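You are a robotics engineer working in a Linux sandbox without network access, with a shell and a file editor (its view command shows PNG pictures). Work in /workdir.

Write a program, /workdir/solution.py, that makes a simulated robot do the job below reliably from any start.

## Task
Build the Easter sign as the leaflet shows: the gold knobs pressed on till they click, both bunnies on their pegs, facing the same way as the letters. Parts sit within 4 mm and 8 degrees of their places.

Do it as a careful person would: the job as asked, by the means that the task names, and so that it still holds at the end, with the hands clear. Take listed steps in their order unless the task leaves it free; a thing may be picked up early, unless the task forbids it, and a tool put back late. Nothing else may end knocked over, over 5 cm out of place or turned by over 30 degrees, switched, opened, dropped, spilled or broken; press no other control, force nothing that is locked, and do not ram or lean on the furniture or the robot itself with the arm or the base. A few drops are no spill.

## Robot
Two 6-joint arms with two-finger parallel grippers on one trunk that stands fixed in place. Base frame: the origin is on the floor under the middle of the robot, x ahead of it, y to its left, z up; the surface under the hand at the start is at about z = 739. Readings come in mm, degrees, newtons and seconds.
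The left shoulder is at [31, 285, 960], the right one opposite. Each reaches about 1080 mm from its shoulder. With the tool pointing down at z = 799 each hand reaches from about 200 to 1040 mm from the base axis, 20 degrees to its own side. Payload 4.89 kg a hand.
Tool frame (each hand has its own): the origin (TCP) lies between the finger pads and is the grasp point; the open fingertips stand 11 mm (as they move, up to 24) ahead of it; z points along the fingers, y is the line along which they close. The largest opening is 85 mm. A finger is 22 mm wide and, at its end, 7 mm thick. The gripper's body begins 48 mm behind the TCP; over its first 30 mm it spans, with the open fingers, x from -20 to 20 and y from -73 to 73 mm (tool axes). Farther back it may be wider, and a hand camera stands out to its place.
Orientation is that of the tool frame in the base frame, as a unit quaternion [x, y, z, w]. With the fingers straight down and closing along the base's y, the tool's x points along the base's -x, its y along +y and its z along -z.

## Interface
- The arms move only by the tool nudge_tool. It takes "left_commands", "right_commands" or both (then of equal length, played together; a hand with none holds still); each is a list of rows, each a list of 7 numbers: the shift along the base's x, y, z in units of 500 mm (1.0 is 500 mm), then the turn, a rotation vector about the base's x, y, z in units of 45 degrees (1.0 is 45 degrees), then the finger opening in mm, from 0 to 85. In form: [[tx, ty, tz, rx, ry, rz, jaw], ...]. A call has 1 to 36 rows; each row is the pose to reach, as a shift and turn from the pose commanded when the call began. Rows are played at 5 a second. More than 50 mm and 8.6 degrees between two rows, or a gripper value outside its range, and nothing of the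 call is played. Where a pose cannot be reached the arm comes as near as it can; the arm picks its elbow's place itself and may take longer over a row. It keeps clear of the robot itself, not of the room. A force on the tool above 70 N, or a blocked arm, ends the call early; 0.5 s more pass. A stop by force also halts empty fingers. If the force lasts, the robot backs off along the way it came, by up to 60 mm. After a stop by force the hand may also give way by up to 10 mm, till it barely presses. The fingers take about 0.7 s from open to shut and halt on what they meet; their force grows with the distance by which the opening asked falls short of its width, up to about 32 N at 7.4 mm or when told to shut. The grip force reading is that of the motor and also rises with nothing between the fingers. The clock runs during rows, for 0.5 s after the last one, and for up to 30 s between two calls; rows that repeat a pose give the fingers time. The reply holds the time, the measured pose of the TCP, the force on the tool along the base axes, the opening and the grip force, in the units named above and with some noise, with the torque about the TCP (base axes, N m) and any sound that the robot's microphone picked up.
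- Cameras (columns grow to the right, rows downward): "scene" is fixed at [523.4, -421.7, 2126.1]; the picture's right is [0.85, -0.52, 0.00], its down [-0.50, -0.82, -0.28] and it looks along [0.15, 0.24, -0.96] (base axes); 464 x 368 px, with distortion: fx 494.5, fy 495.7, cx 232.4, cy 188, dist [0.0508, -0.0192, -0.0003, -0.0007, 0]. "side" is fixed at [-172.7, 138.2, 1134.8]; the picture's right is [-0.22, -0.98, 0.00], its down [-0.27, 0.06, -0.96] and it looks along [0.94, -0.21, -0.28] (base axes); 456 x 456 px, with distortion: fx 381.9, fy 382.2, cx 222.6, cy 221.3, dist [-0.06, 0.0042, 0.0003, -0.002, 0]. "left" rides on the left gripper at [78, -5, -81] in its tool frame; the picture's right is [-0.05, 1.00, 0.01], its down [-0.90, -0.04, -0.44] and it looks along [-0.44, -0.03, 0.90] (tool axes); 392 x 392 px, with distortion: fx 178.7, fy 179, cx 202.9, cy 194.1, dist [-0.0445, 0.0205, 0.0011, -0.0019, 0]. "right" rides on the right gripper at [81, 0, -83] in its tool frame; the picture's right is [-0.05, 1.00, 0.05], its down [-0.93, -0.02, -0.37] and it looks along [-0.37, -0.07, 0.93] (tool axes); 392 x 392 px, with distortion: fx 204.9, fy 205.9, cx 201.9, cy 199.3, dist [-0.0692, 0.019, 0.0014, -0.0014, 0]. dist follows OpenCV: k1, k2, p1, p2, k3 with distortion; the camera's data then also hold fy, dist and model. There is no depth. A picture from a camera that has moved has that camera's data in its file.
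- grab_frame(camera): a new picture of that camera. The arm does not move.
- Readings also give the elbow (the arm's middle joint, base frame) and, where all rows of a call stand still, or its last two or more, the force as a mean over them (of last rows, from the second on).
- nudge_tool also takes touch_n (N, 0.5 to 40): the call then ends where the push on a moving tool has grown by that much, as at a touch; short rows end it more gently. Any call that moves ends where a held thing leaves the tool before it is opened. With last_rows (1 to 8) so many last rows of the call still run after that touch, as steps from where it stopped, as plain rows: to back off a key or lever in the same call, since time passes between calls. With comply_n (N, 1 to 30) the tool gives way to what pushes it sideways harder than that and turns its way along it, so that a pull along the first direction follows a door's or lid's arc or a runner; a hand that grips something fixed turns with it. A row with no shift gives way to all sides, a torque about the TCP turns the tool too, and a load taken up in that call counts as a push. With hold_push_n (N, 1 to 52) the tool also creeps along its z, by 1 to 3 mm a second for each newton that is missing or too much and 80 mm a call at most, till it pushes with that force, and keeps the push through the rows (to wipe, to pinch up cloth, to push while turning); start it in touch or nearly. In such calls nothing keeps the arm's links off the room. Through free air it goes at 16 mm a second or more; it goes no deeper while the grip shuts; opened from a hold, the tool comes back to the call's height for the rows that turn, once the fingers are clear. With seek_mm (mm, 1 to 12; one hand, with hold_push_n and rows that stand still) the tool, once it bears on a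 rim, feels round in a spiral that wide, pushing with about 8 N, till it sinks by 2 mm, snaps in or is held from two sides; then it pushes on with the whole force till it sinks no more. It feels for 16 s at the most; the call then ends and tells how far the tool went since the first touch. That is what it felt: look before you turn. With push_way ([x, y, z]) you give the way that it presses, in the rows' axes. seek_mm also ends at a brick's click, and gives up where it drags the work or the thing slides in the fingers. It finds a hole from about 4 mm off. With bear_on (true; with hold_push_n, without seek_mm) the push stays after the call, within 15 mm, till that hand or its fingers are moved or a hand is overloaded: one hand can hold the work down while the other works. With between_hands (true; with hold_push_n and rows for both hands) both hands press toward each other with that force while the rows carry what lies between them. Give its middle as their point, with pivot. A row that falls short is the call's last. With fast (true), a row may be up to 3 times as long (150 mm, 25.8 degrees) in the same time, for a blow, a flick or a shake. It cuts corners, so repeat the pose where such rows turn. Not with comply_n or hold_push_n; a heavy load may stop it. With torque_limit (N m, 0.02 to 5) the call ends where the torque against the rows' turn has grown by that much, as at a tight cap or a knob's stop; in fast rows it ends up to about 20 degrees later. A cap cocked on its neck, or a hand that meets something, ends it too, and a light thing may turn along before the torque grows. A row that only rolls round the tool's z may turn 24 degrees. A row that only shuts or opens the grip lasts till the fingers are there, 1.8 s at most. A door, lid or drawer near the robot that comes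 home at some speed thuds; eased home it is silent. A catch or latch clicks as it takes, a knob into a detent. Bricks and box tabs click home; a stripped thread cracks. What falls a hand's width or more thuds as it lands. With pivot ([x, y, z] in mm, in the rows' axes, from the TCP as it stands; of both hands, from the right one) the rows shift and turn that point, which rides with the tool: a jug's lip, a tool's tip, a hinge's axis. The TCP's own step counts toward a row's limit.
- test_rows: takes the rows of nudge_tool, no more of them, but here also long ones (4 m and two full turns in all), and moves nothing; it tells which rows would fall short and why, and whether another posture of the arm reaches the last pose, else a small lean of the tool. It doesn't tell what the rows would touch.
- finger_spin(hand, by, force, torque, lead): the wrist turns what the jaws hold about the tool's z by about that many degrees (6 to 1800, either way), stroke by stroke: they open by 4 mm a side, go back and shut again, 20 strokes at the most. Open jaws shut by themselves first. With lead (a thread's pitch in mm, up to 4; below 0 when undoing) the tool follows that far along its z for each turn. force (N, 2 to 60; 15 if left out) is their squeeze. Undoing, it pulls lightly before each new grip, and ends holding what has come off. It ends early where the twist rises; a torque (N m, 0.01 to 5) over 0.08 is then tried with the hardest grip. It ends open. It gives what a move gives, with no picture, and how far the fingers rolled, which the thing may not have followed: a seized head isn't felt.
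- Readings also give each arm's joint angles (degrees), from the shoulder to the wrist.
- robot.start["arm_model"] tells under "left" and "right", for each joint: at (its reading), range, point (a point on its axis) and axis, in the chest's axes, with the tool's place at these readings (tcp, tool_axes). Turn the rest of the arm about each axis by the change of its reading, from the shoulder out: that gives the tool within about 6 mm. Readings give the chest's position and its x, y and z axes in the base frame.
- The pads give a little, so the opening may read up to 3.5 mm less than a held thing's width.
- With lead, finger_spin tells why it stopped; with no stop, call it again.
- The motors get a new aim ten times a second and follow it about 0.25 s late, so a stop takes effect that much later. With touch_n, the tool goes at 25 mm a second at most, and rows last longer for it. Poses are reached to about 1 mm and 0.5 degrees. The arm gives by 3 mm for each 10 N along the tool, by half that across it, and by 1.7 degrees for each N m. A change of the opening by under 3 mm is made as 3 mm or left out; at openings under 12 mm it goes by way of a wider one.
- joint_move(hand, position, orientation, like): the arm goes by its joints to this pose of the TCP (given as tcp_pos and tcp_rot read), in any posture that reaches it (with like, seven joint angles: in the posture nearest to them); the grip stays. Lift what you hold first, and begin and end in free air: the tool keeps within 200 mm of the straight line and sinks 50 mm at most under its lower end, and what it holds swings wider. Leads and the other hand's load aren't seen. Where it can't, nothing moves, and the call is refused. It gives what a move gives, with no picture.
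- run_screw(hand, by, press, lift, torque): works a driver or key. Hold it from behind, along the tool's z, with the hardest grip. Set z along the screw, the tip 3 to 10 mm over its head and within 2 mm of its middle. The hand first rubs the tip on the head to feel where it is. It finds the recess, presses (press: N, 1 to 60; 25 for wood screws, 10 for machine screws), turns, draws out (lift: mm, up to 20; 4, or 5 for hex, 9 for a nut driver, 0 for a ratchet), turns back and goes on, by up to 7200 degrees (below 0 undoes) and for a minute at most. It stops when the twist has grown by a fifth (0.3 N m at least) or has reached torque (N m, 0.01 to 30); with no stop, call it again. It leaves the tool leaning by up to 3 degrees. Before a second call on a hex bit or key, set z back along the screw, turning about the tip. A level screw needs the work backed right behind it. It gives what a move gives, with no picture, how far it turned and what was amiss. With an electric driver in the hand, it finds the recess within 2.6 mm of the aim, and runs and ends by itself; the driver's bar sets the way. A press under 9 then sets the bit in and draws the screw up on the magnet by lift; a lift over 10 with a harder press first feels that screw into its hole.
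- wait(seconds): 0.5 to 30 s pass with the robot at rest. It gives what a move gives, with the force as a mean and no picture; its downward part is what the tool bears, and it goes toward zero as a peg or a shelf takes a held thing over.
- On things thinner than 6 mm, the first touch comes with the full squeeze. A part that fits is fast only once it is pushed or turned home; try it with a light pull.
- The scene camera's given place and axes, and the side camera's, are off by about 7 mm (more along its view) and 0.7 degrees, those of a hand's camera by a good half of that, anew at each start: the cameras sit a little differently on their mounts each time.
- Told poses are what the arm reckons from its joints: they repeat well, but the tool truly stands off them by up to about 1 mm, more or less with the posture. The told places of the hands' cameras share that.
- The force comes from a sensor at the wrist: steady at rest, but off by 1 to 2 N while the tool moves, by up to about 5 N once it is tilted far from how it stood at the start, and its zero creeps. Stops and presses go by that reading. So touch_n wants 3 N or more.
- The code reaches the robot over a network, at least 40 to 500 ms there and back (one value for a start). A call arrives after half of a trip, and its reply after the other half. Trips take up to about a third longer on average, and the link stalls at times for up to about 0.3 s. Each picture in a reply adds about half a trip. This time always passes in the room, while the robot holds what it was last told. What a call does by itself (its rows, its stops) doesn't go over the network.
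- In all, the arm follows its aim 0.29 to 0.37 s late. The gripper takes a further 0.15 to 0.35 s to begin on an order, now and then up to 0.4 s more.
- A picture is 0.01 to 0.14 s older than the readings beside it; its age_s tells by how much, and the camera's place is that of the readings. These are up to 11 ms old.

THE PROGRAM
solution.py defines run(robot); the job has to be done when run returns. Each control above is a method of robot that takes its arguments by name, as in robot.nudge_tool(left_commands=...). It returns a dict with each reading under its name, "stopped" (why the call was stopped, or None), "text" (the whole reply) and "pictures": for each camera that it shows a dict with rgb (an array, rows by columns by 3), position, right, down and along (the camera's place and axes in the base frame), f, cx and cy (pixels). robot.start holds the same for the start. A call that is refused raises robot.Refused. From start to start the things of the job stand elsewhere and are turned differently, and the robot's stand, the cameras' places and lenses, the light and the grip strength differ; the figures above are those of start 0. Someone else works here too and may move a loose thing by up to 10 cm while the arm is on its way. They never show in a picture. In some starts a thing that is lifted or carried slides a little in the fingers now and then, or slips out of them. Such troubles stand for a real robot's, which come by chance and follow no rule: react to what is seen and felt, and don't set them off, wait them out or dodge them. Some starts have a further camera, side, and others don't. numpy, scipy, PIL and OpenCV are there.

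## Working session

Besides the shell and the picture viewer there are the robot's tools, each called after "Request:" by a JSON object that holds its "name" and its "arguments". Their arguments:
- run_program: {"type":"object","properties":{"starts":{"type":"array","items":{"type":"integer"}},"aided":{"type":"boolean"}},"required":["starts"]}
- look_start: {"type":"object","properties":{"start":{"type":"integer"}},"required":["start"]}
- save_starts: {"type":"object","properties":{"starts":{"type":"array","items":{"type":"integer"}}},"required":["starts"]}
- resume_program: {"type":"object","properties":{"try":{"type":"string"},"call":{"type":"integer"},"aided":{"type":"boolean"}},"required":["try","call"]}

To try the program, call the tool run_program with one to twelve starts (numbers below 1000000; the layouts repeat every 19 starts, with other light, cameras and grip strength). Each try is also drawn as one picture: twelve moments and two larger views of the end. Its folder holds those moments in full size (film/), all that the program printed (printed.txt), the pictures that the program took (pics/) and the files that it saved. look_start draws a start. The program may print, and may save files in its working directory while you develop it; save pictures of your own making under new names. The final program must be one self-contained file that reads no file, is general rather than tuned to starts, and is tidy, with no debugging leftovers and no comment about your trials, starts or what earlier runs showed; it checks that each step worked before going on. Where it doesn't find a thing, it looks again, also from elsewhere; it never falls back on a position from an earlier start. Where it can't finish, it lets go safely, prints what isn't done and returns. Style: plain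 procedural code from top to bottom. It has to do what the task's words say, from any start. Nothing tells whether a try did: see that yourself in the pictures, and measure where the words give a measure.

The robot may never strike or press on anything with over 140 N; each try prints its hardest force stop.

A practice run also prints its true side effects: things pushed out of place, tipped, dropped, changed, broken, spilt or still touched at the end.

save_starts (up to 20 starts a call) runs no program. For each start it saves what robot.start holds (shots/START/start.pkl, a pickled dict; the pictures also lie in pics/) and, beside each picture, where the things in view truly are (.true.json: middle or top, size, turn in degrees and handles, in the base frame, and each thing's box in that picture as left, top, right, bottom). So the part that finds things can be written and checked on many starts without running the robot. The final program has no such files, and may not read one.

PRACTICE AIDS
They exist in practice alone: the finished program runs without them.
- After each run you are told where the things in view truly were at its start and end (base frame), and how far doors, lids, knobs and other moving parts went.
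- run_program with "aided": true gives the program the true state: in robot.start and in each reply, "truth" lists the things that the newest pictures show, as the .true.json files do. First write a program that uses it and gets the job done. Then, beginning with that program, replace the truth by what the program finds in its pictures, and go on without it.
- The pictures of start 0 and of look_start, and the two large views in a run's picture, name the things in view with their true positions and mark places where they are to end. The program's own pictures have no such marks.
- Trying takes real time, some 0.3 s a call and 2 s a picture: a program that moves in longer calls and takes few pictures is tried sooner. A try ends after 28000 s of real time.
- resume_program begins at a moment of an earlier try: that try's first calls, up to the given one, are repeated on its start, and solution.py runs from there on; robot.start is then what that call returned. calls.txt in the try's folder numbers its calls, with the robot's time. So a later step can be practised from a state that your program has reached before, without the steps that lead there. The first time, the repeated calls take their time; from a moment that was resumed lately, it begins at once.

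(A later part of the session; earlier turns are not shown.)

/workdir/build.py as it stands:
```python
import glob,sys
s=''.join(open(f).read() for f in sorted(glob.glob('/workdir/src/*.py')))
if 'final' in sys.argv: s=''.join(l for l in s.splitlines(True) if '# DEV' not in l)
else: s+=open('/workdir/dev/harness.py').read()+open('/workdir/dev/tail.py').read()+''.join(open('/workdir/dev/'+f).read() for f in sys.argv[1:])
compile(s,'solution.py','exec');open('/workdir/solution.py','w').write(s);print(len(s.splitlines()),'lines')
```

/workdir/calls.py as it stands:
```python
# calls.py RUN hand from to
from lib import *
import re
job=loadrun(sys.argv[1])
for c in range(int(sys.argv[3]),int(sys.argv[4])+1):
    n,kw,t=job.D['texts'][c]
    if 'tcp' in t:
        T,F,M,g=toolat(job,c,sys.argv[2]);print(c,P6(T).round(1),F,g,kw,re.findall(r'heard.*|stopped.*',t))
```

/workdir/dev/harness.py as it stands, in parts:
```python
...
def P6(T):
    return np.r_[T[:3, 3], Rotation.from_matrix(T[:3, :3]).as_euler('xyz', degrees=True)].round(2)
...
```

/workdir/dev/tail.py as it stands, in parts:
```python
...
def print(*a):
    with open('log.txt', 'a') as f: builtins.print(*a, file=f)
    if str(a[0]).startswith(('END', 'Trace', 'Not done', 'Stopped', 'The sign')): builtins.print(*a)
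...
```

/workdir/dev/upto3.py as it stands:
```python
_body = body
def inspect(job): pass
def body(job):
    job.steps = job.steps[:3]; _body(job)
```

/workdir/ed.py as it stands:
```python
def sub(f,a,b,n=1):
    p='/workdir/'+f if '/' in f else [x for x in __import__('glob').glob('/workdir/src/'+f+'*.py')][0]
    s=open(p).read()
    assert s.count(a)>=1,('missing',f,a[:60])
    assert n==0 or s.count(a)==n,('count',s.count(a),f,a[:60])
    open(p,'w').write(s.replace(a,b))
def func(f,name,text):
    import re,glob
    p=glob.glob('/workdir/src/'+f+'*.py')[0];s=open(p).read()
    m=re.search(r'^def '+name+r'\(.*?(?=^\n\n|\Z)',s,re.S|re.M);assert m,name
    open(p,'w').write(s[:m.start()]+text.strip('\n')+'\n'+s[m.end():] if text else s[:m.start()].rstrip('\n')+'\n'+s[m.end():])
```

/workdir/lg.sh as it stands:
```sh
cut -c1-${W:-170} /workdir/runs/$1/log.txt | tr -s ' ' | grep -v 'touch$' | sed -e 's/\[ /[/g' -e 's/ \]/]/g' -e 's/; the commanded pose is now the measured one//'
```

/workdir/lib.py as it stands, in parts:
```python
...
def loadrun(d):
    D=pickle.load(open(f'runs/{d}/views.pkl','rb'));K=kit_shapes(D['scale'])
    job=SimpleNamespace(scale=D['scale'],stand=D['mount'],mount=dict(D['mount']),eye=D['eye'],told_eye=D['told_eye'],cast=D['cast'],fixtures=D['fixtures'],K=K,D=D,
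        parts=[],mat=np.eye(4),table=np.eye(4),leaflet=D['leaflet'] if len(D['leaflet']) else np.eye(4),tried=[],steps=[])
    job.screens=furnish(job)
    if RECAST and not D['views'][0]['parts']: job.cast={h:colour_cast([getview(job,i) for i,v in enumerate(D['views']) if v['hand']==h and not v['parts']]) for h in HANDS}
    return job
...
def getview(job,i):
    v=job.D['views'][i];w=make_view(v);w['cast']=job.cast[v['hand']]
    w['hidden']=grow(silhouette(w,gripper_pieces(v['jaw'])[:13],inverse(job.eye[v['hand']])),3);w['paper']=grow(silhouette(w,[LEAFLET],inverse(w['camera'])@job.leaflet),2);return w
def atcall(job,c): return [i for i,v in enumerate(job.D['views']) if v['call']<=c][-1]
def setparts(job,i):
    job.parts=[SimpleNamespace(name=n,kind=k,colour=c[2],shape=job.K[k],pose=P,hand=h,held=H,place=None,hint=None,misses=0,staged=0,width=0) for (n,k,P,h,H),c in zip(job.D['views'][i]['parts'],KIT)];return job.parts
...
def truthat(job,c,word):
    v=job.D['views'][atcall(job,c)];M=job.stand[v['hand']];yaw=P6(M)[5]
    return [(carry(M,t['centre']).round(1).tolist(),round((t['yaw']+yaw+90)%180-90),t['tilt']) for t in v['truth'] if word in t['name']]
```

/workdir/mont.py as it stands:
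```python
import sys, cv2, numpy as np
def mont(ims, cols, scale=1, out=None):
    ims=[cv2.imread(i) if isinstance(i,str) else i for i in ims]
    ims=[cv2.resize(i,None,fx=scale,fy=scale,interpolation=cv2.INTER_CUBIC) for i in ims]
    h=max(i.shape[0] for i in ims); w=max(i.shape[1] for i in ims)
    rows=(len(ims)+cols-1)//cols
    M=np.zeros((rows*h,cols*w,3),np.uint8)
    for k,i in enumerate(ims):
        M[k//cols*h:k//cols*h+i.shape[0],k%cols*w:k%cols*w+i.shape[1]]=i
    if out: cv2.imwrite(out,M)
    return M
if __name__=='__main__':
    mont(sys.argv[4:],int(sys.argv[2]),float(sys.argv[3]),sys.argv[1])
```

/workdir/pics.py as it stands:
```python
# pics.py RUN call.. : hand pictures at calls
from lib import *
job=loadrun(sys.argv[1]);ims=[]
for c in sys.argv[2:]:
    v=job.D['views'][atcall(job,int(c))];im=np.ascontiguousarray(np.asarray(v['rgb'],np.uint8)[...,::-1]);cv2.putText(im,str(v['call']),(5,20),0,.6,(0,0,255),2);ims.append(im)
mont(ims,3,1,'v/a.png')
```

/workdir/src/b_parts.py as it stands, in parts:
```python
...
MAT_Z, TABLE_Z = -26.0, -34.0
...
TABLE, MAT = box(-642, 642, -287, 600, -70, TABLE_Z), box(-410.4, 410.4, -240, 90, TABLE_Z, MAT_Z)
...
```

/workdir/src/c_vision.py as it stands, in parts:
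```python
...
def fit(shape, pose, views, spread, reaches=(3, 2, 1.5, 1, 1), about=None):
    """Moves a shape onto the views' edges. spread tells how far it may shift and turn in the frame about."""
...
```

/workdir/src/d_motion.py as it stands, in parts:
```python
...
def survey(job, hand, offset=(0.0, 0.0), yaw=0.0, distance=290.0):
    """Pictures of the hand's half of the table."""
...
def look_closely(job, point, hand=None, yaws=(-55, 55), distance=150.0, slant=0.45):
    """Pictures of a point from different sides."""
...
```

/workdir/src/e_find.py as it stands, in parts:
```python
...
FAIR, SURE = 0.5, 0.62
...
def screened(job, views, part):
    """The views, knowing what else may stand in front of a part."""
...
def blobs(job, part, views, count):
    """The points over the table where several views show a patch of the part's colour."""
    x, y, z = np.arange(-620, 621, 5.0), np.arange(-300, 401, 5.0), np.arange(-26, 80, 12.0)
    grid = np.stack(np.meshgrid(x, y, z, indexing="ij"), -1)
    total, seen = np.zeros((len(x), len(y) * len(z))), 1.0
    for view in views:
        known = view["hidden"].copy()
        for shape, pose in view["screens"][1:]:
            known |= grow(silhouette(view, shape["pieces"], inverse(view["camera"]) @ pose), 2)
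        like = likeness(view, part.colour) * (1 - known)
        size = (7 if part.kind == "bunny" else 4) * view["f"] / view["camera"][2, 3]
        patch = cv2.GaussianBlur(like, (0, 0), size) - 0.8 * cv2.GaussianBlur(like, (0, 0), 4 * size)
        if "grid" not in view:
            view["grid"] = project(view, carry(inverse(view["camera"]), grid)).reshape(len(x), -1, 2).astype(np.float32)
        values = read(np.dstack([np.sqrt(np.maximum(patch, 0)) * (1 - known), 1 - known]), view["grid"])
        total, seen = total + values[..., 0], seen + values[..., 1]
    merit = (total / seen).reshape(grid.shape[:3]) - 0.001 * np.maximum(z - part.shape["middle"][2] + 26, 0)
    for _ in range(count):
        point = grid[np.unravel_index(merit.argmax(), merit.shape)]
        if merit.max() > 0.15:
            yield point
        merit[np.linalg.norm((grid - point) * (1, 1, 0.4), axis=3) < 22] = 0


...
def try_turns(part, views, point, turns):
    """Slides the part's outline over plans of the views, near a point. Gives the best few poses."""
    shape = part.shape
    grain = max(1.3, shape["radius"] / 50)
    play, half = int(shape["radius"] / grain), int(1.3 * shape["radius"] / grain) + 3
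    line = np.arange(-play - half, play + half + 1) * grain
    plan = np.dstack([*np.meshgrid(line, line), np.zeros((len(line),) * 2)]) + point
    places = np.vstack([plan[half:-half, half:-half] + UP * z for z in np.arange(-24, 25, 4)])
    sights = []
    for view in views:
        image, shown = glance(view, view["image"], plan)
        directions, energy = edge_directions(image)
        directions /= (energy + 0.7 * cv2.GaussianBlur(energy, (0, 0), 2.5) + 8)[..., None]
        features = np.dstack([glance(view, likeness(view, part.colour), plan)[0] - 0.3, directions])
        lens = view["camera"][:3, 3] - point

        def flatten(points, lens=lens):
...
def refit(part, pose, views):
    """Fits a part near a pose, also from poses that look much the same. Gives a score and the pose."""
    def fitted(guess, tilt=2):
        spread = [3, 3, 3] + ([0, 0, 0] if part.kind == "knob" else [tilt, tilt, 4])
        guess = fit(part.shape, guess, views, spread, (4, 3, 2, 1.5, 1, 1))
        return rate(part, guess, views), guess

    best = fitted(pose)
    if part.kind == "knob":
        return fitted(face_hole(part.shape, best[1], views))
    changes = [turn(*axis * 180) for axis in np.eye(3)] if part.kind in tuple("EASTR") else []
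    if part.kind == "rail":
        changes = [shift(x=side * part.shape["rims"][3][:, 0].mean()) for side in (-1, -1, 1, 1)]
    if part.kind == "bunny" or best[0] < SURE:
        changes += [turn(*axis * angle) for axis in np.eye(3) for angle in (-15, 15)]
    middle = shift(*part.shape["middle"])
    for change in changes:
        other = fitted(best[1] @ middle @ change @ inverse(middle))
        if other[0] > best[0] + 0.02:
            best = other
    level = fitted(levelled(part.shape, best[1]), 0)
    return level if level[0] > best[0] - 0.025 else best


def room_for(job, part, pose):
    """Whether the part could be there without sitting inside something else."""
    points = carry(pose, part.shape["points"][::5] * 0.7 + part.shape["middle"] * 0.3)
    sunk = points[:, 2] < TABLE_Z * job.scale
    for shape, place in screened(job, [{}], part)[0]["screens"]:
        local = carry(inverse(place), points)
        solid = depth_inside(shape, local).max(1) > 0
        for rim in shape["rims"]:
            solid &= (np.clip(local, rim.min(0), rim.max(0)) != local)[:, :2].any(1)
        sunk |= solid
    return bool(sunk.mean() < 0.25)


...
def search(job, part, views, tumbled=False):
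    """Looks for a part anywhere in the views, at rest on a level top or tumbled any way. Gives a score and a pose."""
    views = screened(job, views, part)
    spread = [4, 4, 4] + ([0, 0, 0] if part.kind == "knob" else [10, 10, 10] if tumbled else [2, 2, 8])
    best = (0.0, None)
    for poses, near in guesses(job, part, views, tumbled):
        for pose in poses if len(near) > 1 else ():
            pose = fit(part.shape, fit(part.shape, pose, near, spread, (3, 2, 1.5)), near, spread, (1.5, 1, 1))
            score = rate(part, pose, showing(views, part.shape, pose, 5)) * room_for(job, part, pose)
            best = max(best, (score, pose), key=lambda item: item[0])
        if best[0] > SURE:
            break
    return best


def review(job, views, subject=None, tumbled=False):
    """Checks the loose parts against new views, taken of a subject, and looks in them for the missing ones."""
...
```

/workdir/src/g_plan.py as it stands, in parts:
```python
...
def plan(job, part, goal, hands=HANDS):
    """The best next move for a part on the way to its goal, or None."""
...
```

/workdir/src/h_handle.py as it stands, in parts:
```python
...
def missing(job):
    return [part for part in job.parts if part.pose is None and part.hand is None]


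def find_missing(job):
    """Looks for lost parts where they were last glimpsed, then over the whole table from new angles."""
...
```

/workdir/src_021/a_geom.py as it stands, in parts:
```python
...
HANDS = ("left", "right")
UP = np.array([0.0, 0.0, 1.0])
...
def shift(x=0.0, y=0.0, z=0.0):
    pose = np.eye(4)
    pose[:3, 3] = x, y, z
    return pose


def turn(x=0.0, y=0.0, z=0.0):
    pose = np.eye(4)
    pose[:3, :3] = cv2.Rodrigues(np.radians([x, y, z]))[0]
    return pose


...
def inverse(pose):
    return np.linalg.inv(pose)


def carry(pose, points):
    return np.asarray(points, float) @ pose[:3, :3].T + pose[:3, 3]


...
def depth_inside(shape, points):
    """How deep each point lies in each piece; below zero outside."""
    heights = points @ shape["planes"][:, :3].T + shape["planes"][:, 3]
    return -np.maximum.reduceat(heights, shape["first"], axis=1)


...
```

```bash
cd /workdir && export OMP_NUM_THREADS=1 OPENBLAS_NUM_THREADS=1; sh lg.sh 026_start89 | sed -n '/# 444/,$p' | cut -c1-130; rm -f v/a.png; python3 pics.py 026_start89 457 459 461 465 467 469; python3 -c "
from lib import *
job=loadrun('026_start89')
for c in (461,590): print(truthat(job,c,'picket'))
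print(job.scale)
"; python3 calls.py 026_start89 left 450 456 | cut -c1-150
```

```text
picket left 6 True [-267.22 -29.65 -23.96 2.55 0.08 -0.74] # 444
 still picket 1 0.75 [0.1 0.2]
 still picket 1 0.79 [0.3 0.3]
 gap 0.2 [-0.31 -0.26 0.51] [-0.15 -0.05 0.43 -0.18 -0.18 -0.14]
 #452 stopped in row 10 (left hand): the held thing left the tool
Trouble: the left hand was held up: stopped in row 10 (left hand): the held thing left the tool
 search picket 0.41 [-20.84 53.06 56.01 -46.32 -62.07 -137.37] 462
 search picket 0.46 [-1.13 41.69 63.01 -103.98 74.76 75.92] 470
 search picket 0.37 [614.35 136.26 -9.38 -93.82 -71.42 -175.9] 504
 search picket 0.55 [624.68 -48.52 -22.55 -94.68 78.94 -4.58] 510
 refit picket True 0.74 [0.6 0.5]
picket left 6 True [-267.27 -74.34 -23.88 2.53 0.01 -0.72] # 515
 still picket 1 0.77 [0.1 0.2]
 still picket 1 0.81 [0.1 0.1]
 gap 0.2 [-0.36 0.53 -0.27] [0.15 0.13 0.36 0.04 -0.19 -0.09]
 hold 524 [(0.81, [0.7, 0.2, 0.4, -0.0]), (0.83, [0.6, 0.2, 2.2, -0.5])] False
 short 0 [0.19 0.44 4.19 0.1 -0.25 -0.09] [-0.34 0.26 1.6]
 firm 4.187004871912592
 refit picket True 0.64 [3.2 0.3]
 => [0.32 0.47 1.02 -0. 0. 0.07] True
 refit picket True 0.78 [0.9 1.]
picket left 12 True [-267.47 -119.11 -23.98 2.41 0.02 -0.2] # 539
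 still picket 1 0.75 [0.1 0.2]
 still picket 1 0.83 [0.4 0.3]
 gap 0.2 [-0.17 0.29 0.22] [0.24 0.13 0.16 0.1 0.17 0.14]
 hold 547 [(0.85, [-0.3, 0.2, -0.2, -0.0]), (0.85, [-0.4, 0.2, -0.2, 0.0])] False
 short 0 [0.08 0.05 1.84 -0.1 -0.16 0.23] [0.26 0.34 1.7]
 refit picket True 0.66 [1. 0.4]
 => [-0.67 0.1 0.82 0. 0. 0.34] True
 refit picket True 0.34 [4.7 13.]
 search picket 0.25 [623.97 -143.89 -21.26 -88.39 78.74 1.77] 562
 search picket 0.5 [621.7 -10.67 -20.88 -89.65 -71.43 179.85] 568
 search picket 0.54 [582.74 -288.68 -26.05 -91.22 20.81 90.43] 574
Trouble: no way to grasp the picket
Trouble: no way to grasp the picket
Trouble: no way to grasp the picket
Trouble: no way to grasp the picket
Trouble: no way to grasp the picket
Trouble: no way to grasp the picket
Trouble: no way to grasp the picket
Trouble: no way to grasp the picket
Trouble: no way to grasp the picket
Trouble: no way to grasp the picket
Trouble: no way to grasp the picket
Trouble: no way to grasp the picket
Not done: picket, pink E, yellow A, green S, blue T, purple E, orange R, black bunny, beige bunny
END calls 599 pics 208 robot time 1530.4 real 1687
[([-46.1, 37.3, 45.2], -1, 2), ([-90.5, 37.5, 45.2], 0, 2), ([-122.2, 17.2, 56.3], 24, 24), ([-267.1, -77.4, 33.5], 0, 3), ([-267.4, -121.8, 33.6], 0, 3)]
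[([-46.2, 35.8, 45.8], -1, 0), ([-90.7, 36.0, 45.7], 0, 0), ([-121.4, 16.9, 56.7], 23, 23), ([1.0, 36.9, 45.8], 0, 0), ([45.5, 35.7, 45.8], 0, 0)]
0.9887936862473056
450 [-267.   -34.5   80.1  177.3    0.1  179.4] [-0.2, -0.4, 1.7] 6.1 {} []
451 [-267.   -34.7  120.   177.2    0.1  179.4] [-0.2, 0.0, 0.2] 6.1 {'touch_n': 6} []
452 [ -19.6    5.2  187.   179.6   -0.3 -179.9] [0.2, 0.1, 0.9] 0.0 {} ['stopped in row 10 (left hand): the held thing left the tool; the commanded po
453 [-19.5   5.2 187.  179.6  -0.1 179.9] [0.2, 0.7, 0.6] 0.0 {} []
454 [-19.5   5.2 187.  179.2  -0.5 179.9] [-0.4, 0.3, 1.0] 0.0 {} []
455 [-19.6   5.3 187.  179.3  -0.4 179.9] [-0.2, 0.4, 0.7] 84.7 {} []
456 [ -45.1    0.9  153.   179.8   -0.5 -170. ] [0.3, -0.2, 1.0] 84.7 {} []
```

View /workdir/v/a.png

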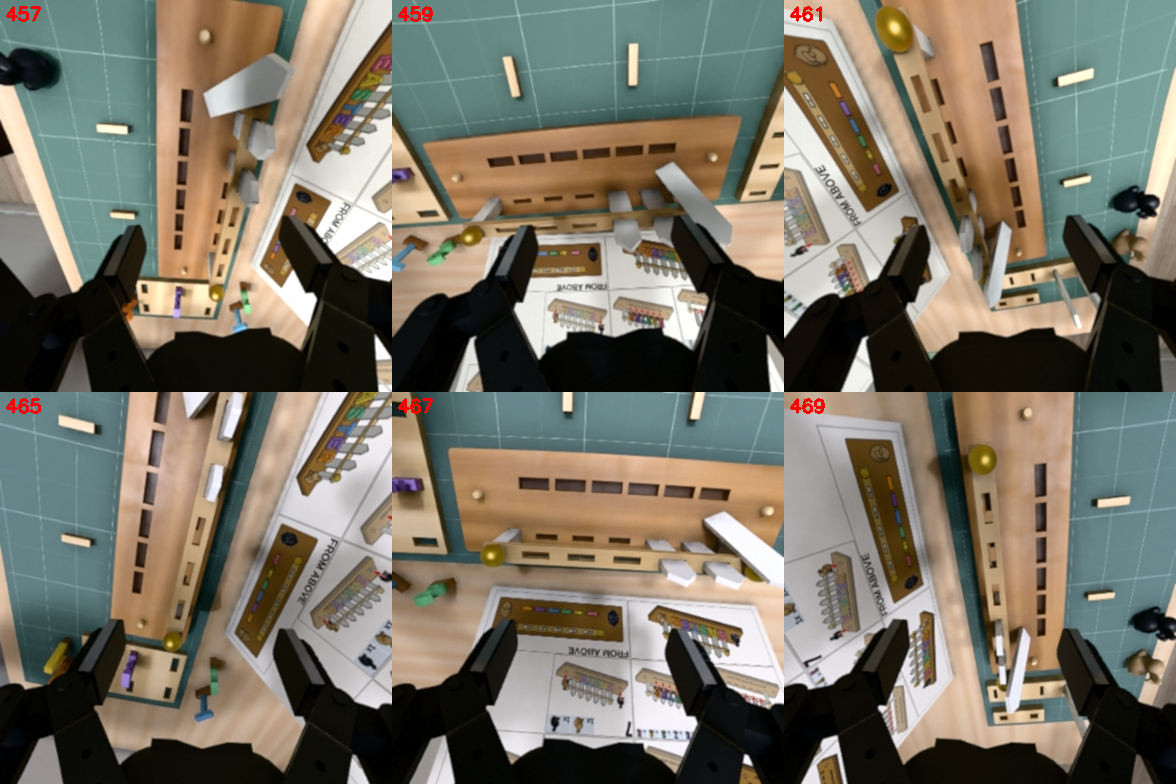

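```bash
cd /workdir && export OMP_NUM_THREADS=1 OPENBLAS_NUM_THREADS=1; cat t38.py; cat > t41.py <<'EOF'
from lib import *
d,name=sys.argv[1:3];job=loadrun(d)
for r in sys.argv[3:]:
    a,b=map(int,r.split('-'))
    V=[getview(job,i) for i,v in enumerate(job.D['views']) if a<=v['call']<=b]
    p=[p for p in setparts(job,atcall(job,b)) if p.name==name and p.pose is None][0]
    V=screened(job,V,p);print(r,len(V),[tuple(int(x) for x in q) for q in blobs(job,p,V,7)])
    for tb in (0,1):
        t=time.time();s,P=search(job,p,V,tb);print('   ',round(s,2),P is not None and (carry(P,p.shape['middle']).round(),P6(P)[3:].round()),round(time.time()-t))
EOF
python3 t41.py 026_start89 picket 455-461 463-469 470-503
```

```text
# t38.py name RUN:call:x,y,z,r,p,y ...
from lib import *
ims=[]
for a in sys.argv[2:]:
    d,c,q=a.split(':');job=loadrun(d);q=eval(q);pose=frame(Rotation.from_euler('xyz',q[3:],degrees=True).as_matrix(),q[:3])
    i=atcall(job,int(c));setparts(job,max(i,40))
    p=[p for p in job.parts if sys.argv[1] in p.name][0]
    for v in screened(job,[getview(job,i-1),getview(job,i)],p):
        L=likeness(v,p.colour);m=grow(silhouette(v,p.shape['pieces'][1:],inverse(v['camera'])@pose),-1)>0
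        print(d,v['call'],round(edge_score(p.shape,pose,[v]),2),round(paint_score(p,pose,[v]),2),v['cast'],np.median(v['tones'][m],axis=0),np.median(v['smooth'][m],axis=0),np.median(v['common'][m]))
        ims.append(crop(v,carry(pose,p.shape['middle']),90,300))
        w=dict(v,rgb=np.dstack([255*L]*3));ims.append(crop(w,carry(pose,p.shape['middle']),90,300))
mont(ims,4,1,'v/a.png')
455-461 3 [(-70, -130, -14), (-115, 0, 10), (-70, -105, -14), (-130, 15, -14), (70, -135, -14), (-130, 10, 46), (70, -110, -14)]
    0.38 (array([-111.,    5.,   48.]), array([-3.,  1., 12.])) 18
    0.3 (array([-116.,    9.,   32.]), array([157.,  -5.,  27.])) 83
463-469 3 [(-100, 5, 22), (-70, -105, -14), (70, -105, -14), (-120, 0, -2), (330, -245, 10), (365, -270, -14), (295, -220, 34)]
    0.43 (array([-48.,  46.,  47.]), array([ -1.,  -3., 179.])) 9
    0.22 (array([-50.,  40.,  44.]), array([171.,  15., -10.])) 71
470-503 16 [(-110, 0, 10), (-65, -135, -14), (-65, -105, -14), (600, 90, 10), (70, -135, -14), (620, 90, -14), (610, 110, -2)]
    0.38 (array([600.,  85.,  11.]), array([-78.,  69.,  14.])) 29
    0.42 (array([-119.,   14.,   46.]), array([157.,  -7.,  23.])) 164
```

```bash
cd /workdir && export OMP_NUM_THREADS=1 OPENBLAS_NUM_THREADS=1; cat > e8.py <<'EOF'
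from ed import *
sub('e_','''    places = np.vstack([plan[half:-half, half:-half] + UP * z for z in np.arange(-24, 25, 4)])
''','''    heights = np.arange(-24, 49 if part.kind in ("picket", "post") else 25, 4)
    places = np.vstack([plan[half:-half, half:-half] + UP * z for z in heights])
''')
sub('e_','''    if part.kind == "bunny" or best[0] < SURE:
''','''    if part.kind in ("picket", "post") and best[0] < SURE:
        changes = [shift(z=z) @ turn(x=flip) for z in (0, -10, 10, -20, 20) for flip in (180, 0)]
    if part.kind == "bunny" or best[0] < SURE:
''')
sub('e_','''    """Whether the part could be there without sitting inside something else."""
''','''    """Whether the part could be there: on the table, and not inside something else."""
    x, y, _ = carry(inverse(job.table) @ pose, part.shape["middle"]) / job.scale
''')
sub('e_','''    return bool(sunk.mean() < 0.25)
''','''    return bool(sunk.mean() < 0.25 and abs(x) < 600 and y > TABLE[0, 1])
''')
sub('e_','np.arange(-620, 621, 5.0), np.arange(-300, 401, 5.0)','np.arange(-570, 571, 5.0), np.arange(-280, 401, 5.0)')
sub('e_','''        for pose in poses if len(near) > 1 else ():
            pose = fit(part.shape, fit(part.shape, pose, near, spread, (3, 2, 1.5)), near, spread, (1.5, 1, 1))
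''','''        for pose in poses if len(near) > 1 else ():
            pose = fit(part.shape, fit(part.shape, pose, near, spread, (3, 2, 1.5)), near, spread, (1.5, 1, 1))
            if tumbled:
                pose = refit(part, pose, near)[1]
''')
EOF
python3 e8.py; (python3 t41.py 026_start89 picket 455-461 463-469 > o1.txt &  python3 t41.py 026_start89 picket  470-503 > o2.txt; wait); cat o1.txt o2.txt
```

```text
455-461 3 [(-70, -130, -14), (-115, 0, 10), (-70, -105, -14), (-130, 15, -14), (70, -135, -14), (-130, 10, 46), (70, -110, -14)]
    0.41 (array([-68.,  28.,  46.]), array([122.,  88., 122.])) 19
    0.8 (array([-122.,   17.,   57.]), array([  23.,    6., -155.])) 11
463-469 3 [(-100, 5, 22), (-70, -105, -14), (70, -105, -14), (-120, 0, -2), (330, -245, 10), (365, -270, -14), (295, -220, 34)]
    0.44 (array([-97.,  43.,  22.]), array([-7., -3.,  7.])) 9
    0.54 (array([-60.,  45.,  29.]), array([  0., -42.,   3.])) 91
470-503 16 [(-110, 0, 10), (-65, -135, -14), (-65, -105, -14), (70, -135, -14), (-280, -130, -26), (245, -280, 34), (240, -110, -14)]
    0.56 (array([ 271., -242.,    2.]), array([82., 87., 82.])) 31
    0.81 (array([-122.,   18.,   56.]), array([-23.,  -7.,  23.])) 169
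```

```bash
cd /workdir && export OMP_NUM_THREADS=1 OPENBLAS_NUM_THREADS=1; cat > e9.py <<'EOF'
from ed import *
func('e_','room_for','''def room_for(job, part, pose):
    """Whether the part could be there: over the table, borne by something and not inside it."""
    x, y, _ = carry(inverse(job.table) @ pose, part.shape["middle"]) / job.scale
    core = carry(pose, part.shape["points"][::5] * 0.7 + part.shape["middle"] * 0.3)
    beneath = carry(pose, part.shape["points"][::3]) - 7 * UP
    sunk, borne = core[:, 2] < TABLE_Z * job.scale, beneath[:, 2].min() < TABLE_Z * job.scale + 3
    for shape, place in screened(job, [{}], part)[0]["screens"]:
        local = carry(inverse(place), core)
        solid = depth_inside(shape, local).max(1) > 0
        for rim in shape["rims"]:
            solid &= (np.clip(local, rim.min(0), rim.max(0)) != local)[:, :2].any(1)
        sunk |= solid
        borne = borne or depth_inside(shape, carry(inverse(place), beneath)).max() > -3
    return bool(borne and sunk.mean() < 0.25 and abs(x) < 600 and y > TABLE[0, 1])
''')
func('h_','find_missing','''def find_missing(job):
    """Looks for lost parts where they were last glimpsed, then over the whole table from new angles."""
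    for offset, yaw in (((0, 0), 0), ((70, 60), 60), ((-40, -50), -60)):
        for part in missing(job) * 2:
            if part.pose is None and part.hint is not None:
                views, part.hint = look_closely(job, part.hint, None, (yaw - 80, yaw, yaw + 80), 190), None
                review(job, views, tumbled=True)
        if missing(job):
            review(job, [view for hand in HANDS for view in survey(job, hand, offset, yaw)], tumbled=True)
''')
EOF
python3 e9.py; cat t36.py; (python3 t41.py 026_start89 picket 455-461 463-469 470-503 > o1.txt &  timeout 560 python3 t36.py 022_start75 022_start76 022_start78 022_start80 022_start81 026_start83 026_start84 026_start85 026_start86 026_start87 026_start88 > o2.txt; wait); cat o1.txt o2.txt
```

```text
# initial review on recorded runs
from lib import *
import os,builtins
print=lambda *a:None
for d in sys.argv[1:]:
    job=loadrun(d);V=job.D['views'];first=next(i for i,v in enumerate(V) if v['parts'])
    setparts(job,first)
    for p in job.parts: p.pose=None
    W=[aim_view(job,getview(job,i)) for i in range(first)];t=time.time();out=[]
    M=job.stand['left'];TR={}
    for v in V[:first]:
        for q in v['truth'] or []: TR[(q['name'],)+tuple(np.round(q['centre'],-1))]=(q['name'],carry(M,q['centre']))
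    for p in job.parts:
        s,T=search(job,p,W)
        if s>FAIR: p.pose=T
        e=min([np.linalg.norm(c-carry(T,p.shape['middle'])) for n,c in TR.values() if p.name.split()[0] in n] or [0]) if T is not None else 99
        if s<.62 or e>6: out.append((p.name,round(float(s),2),round(e)))
    builtins.print(d,round(time.time()-t),out,flush=True)
455-461 3 [(-70, -130, -14), (-115, 0, 10), (-70, -105, -14), (-130, 15, -14), (70, -135, -14), (-130, 10, 46), (70, -110, -14)]
    0.41 (array([-68.,  28.,  46.]), array([122.,  88., 122.])) 19
    0.8 (array([-122.,   17.,   57.]), array([  23.,    6., -155.])) 11
463-469 3 [(-100, 5, 22), (-70, -105, -14), (70, -105, -14), (-120, 0, -2), (330, -245, 10), (365, -270, -14), (295, -220, 34)]
    0.44 (array([-97.,  43.,  22.]), array([-7., -3.,  7.])) 9
    0.54 (array([-60.,  45.,  29.]), array([  0., -42.,   3.])) 87
470-503 16 [(-110, 0, 10), (-65, -135, -14), (-65, -105, -14), (70, -135, -14), (-280, -130, -26), (245, -280, 34), (240, -110, -14)]
    0.29 (array([-268.,  -84.,   33.]), array([-2.,  2., 15.])) 28
    0.81 (array([-122.,   18.,   56.]), array([-23.,  -7.,  23.])) 138
022_start75 26 []
022_start76 22 []
022_start78 43 [('beige bunny', 0.56, 3)]
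022_start80 28 []
022_start81 31 []
026_start83 22 []
026_start84 26 []
026_start85 24 []
026_start86 16 []
026_start87 28 [('green S', 0.57, 2)]
026_start88 13 []
```

```bash
cd /workdir && export OMP_NUM_THREADS=1 OPENBLAS_NUM_THREADS=1; sed 's/:3\]/:4]/' dev/upto3.py > dev/upto4.py; python3 mkres.py 026_start89 457 upto4.py
```

```text
1944 lines
resume at call 457
```

Request:
{"name": "resume_program", "arguments": {"try": "026_start89", "call": 457, "aided": true}}

```text
start 89: the program ran to its end; ended at 1281 s after 110 calls; force stops 0; side effects: none; picture: runs/027_start89/film.png
truly, at the start (base frame, mm): fence post middle [682.0, 280.0, 788.0], turned 167.0 degrees; fence post middle [618.0, 288.0, 788.0], turned 77.0 degrees; fence rail middle [469.0, -73.0, 760.0], turned 87.0 degrees; fence picket middle [678.0, 195.0, 803.0], turned -97.0 degrees; fence picket middle [634.0, 201.0, 803.0], turned -97.0 degrees; fence picket middle [590.0, 207.0, 803.0], turned -97.0 degrees; fence picket middle [545.0, 213.0, 803.0], turned -97.0 degrees; fence picket middle [501.0, 219.0, 803.0], turned -97.0 degrees; pink letter middle [403.0, -394.0, 775.0], turned -108.0 degrees; yellow letter middle [411.0, -314.0, 775.0], turned 76.0 degrees; green letter middle [678.0, -337.0, 767.0], turned 98.0 degrees; blue letter middle [668.0, -412.0, 767.0], turned 37.0 degrees; purple letter middle [533.0, -320.0, 775.0], turned 83.0 degrees; orange letter middle [419.0, -351.0, 775.0], turned -1.0 degrees; black bunny middle [399.0, 88.0, 774.0], turned 7.0 degrees; beige bunny middle [407.0, 183.0, 774.0], turned 30.0 degrees
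truly, at the end (base frame, mm): fence post middle [606.0, -196.0, 800.0], turned 82.0 degrees; fence post middle [640.0, 63.0, 800.0], turned 83.0 degrees; fence rail middle [623.0, -67.0, 829.0], turned 83.0 degrees; fence picket middle [628.0, -21.0, 815.0], turned -98.0 degrees; fence picket middle [634.0, 23.0, 815.0], turned -97.0 degrees; fence picket middle [622.0, -66.0, 815.0], turned -97.0 degrees; fence picket middle [616.0, -111.0, 815.0], turned -97.0 degrees; fence picket middle [610.0, -157.0, 815.0], turned -97.0 degrees; pink letter middle [403.0, -394.0, 775.0], turned -108.0 degrees; yellow letter middle [411.0, -314.0, 775.0], turned 76.0 degrees; green letter middle [678.0, -337.0, 767.0], turned 98.0 degrees; blue letter middle [668.0, -412.0, 767.0], turned 37.0 degrees; purple letter middle [533.0, -320.0, 775.0], turned 83.0 degrees; orange letter middle [419.0, -351.0, 775.0], turned -1.0 degrees; black bunny middle [399.0, 88.0, 774.0], turned 7.0 degrees; beige bunny middle [407.0, 183.0, 774.0], turned 30.0 degrees
The sign is built.
END left []
END calls 111 pics 37 robot time 1281.2 real 391
```

```bash
cd /workdir && sh lg.sh 027_start89 | cut -c1-150 | head -40
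```

```text
 refit picket True 0.81 [0.6 0.5]
picket left 61 True [-107.85 -1.2 2.88 22.95 6.51 -157.01] # 41
 still picket 1 0.82 [0.3 0.4]
 still picket 1 0.79 [0.4 0.6]
 gap 0.2 [-0.32 0.2 -0.69] [-0. 0. -0.37 -0.2 -0.36 0.06]
 hold 49 [(0.85, [0.9, 0.2, 0.5, -0.0]), (0.84, [0.3, 0.2, -0.1, 1.0])] False
 short 0 [0.11 0.45 3.92 -0.08 0.05 0.09] [0.72 -0.1 2.]
 firm 3.9204812325773872
 refit picket True 0.68 [3.1 0.1]
 => [-0.7 -0.19 0.99 -0. 0. -0.01] True
 refit picket True 0.74 [0.6 0.3]
picket left 12 True [-267.4 -74.39 -24.13 2.48 0.12 -0.71] # 64
 still picket 1 0.77 [0.1 0.2]
 still picket 1 0.81 [0.1 0.1]
 gap 0.2 [0.05 0.98 0.45] [0.2 0.17 0.16 0.08 -0.06 0.06]
 hold 73 [(0.85, [-0.0, 0.3, -0.0, -0.0]), (0.85, [-0.1, 0.3, -0.0, -0.1])] False
 short 0 [-0.3 -0.03 1.31 -0.09 0.08 -0.23] [0.77 0.3 1.7]
 refit picket True 0.68 [0.6 0.1]
 => [-0.62 -0.25 0.84 0. 0. -0.18] True
 refit picket True 0.78 [0.9 1.]
picket left 22 True [-267.37 -119.16 -23.9 2.39 -0.06 -0.22] # 87
 still picket 1 0.75 [0.2 0.1]
 still picket 1 0.83 [0.5 0.2]
 gap 0.2 [-0.2 0.73 0.79] [-0.07 0. 0.16 0.15 -0.31 -0.05]
 hold 95 [(0.85, [-0.1, 0.2, -0.1, -0.0]), (0.85, [-0.1, 0.2, -0.2, -0.2])] False
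 short 0 [-0.17 -0.19 1.74 0.02 -0.03 0.06] [-0.11 0.09 2.9]
 refit picket True 0.61 [1. 0.4]
 => [-0.19 -0.29 0.75 -0. 0. -0.37] True
The sign is built.
END left []
END calls 111 pics 37 robot time 1281.2 real 391
```

```bash
cd /workdir && cat > e10.py <<'EOF'
from ed import *
sub('h_','''                views, part.hint = look_closely(job, part.hint, None, (yaw - 80, yaw, yaw + 80), 190), None
''','''                distance = 240 if part.kind in ("picket", "rail") else 190
                views, part.hint = look_closely(job, part.hint, None, (yaw - 80, yaw, yaw + 80), distance), None
''')
EOF
python3 e10.py; python3 build.py
```

```text
1924 lines
```

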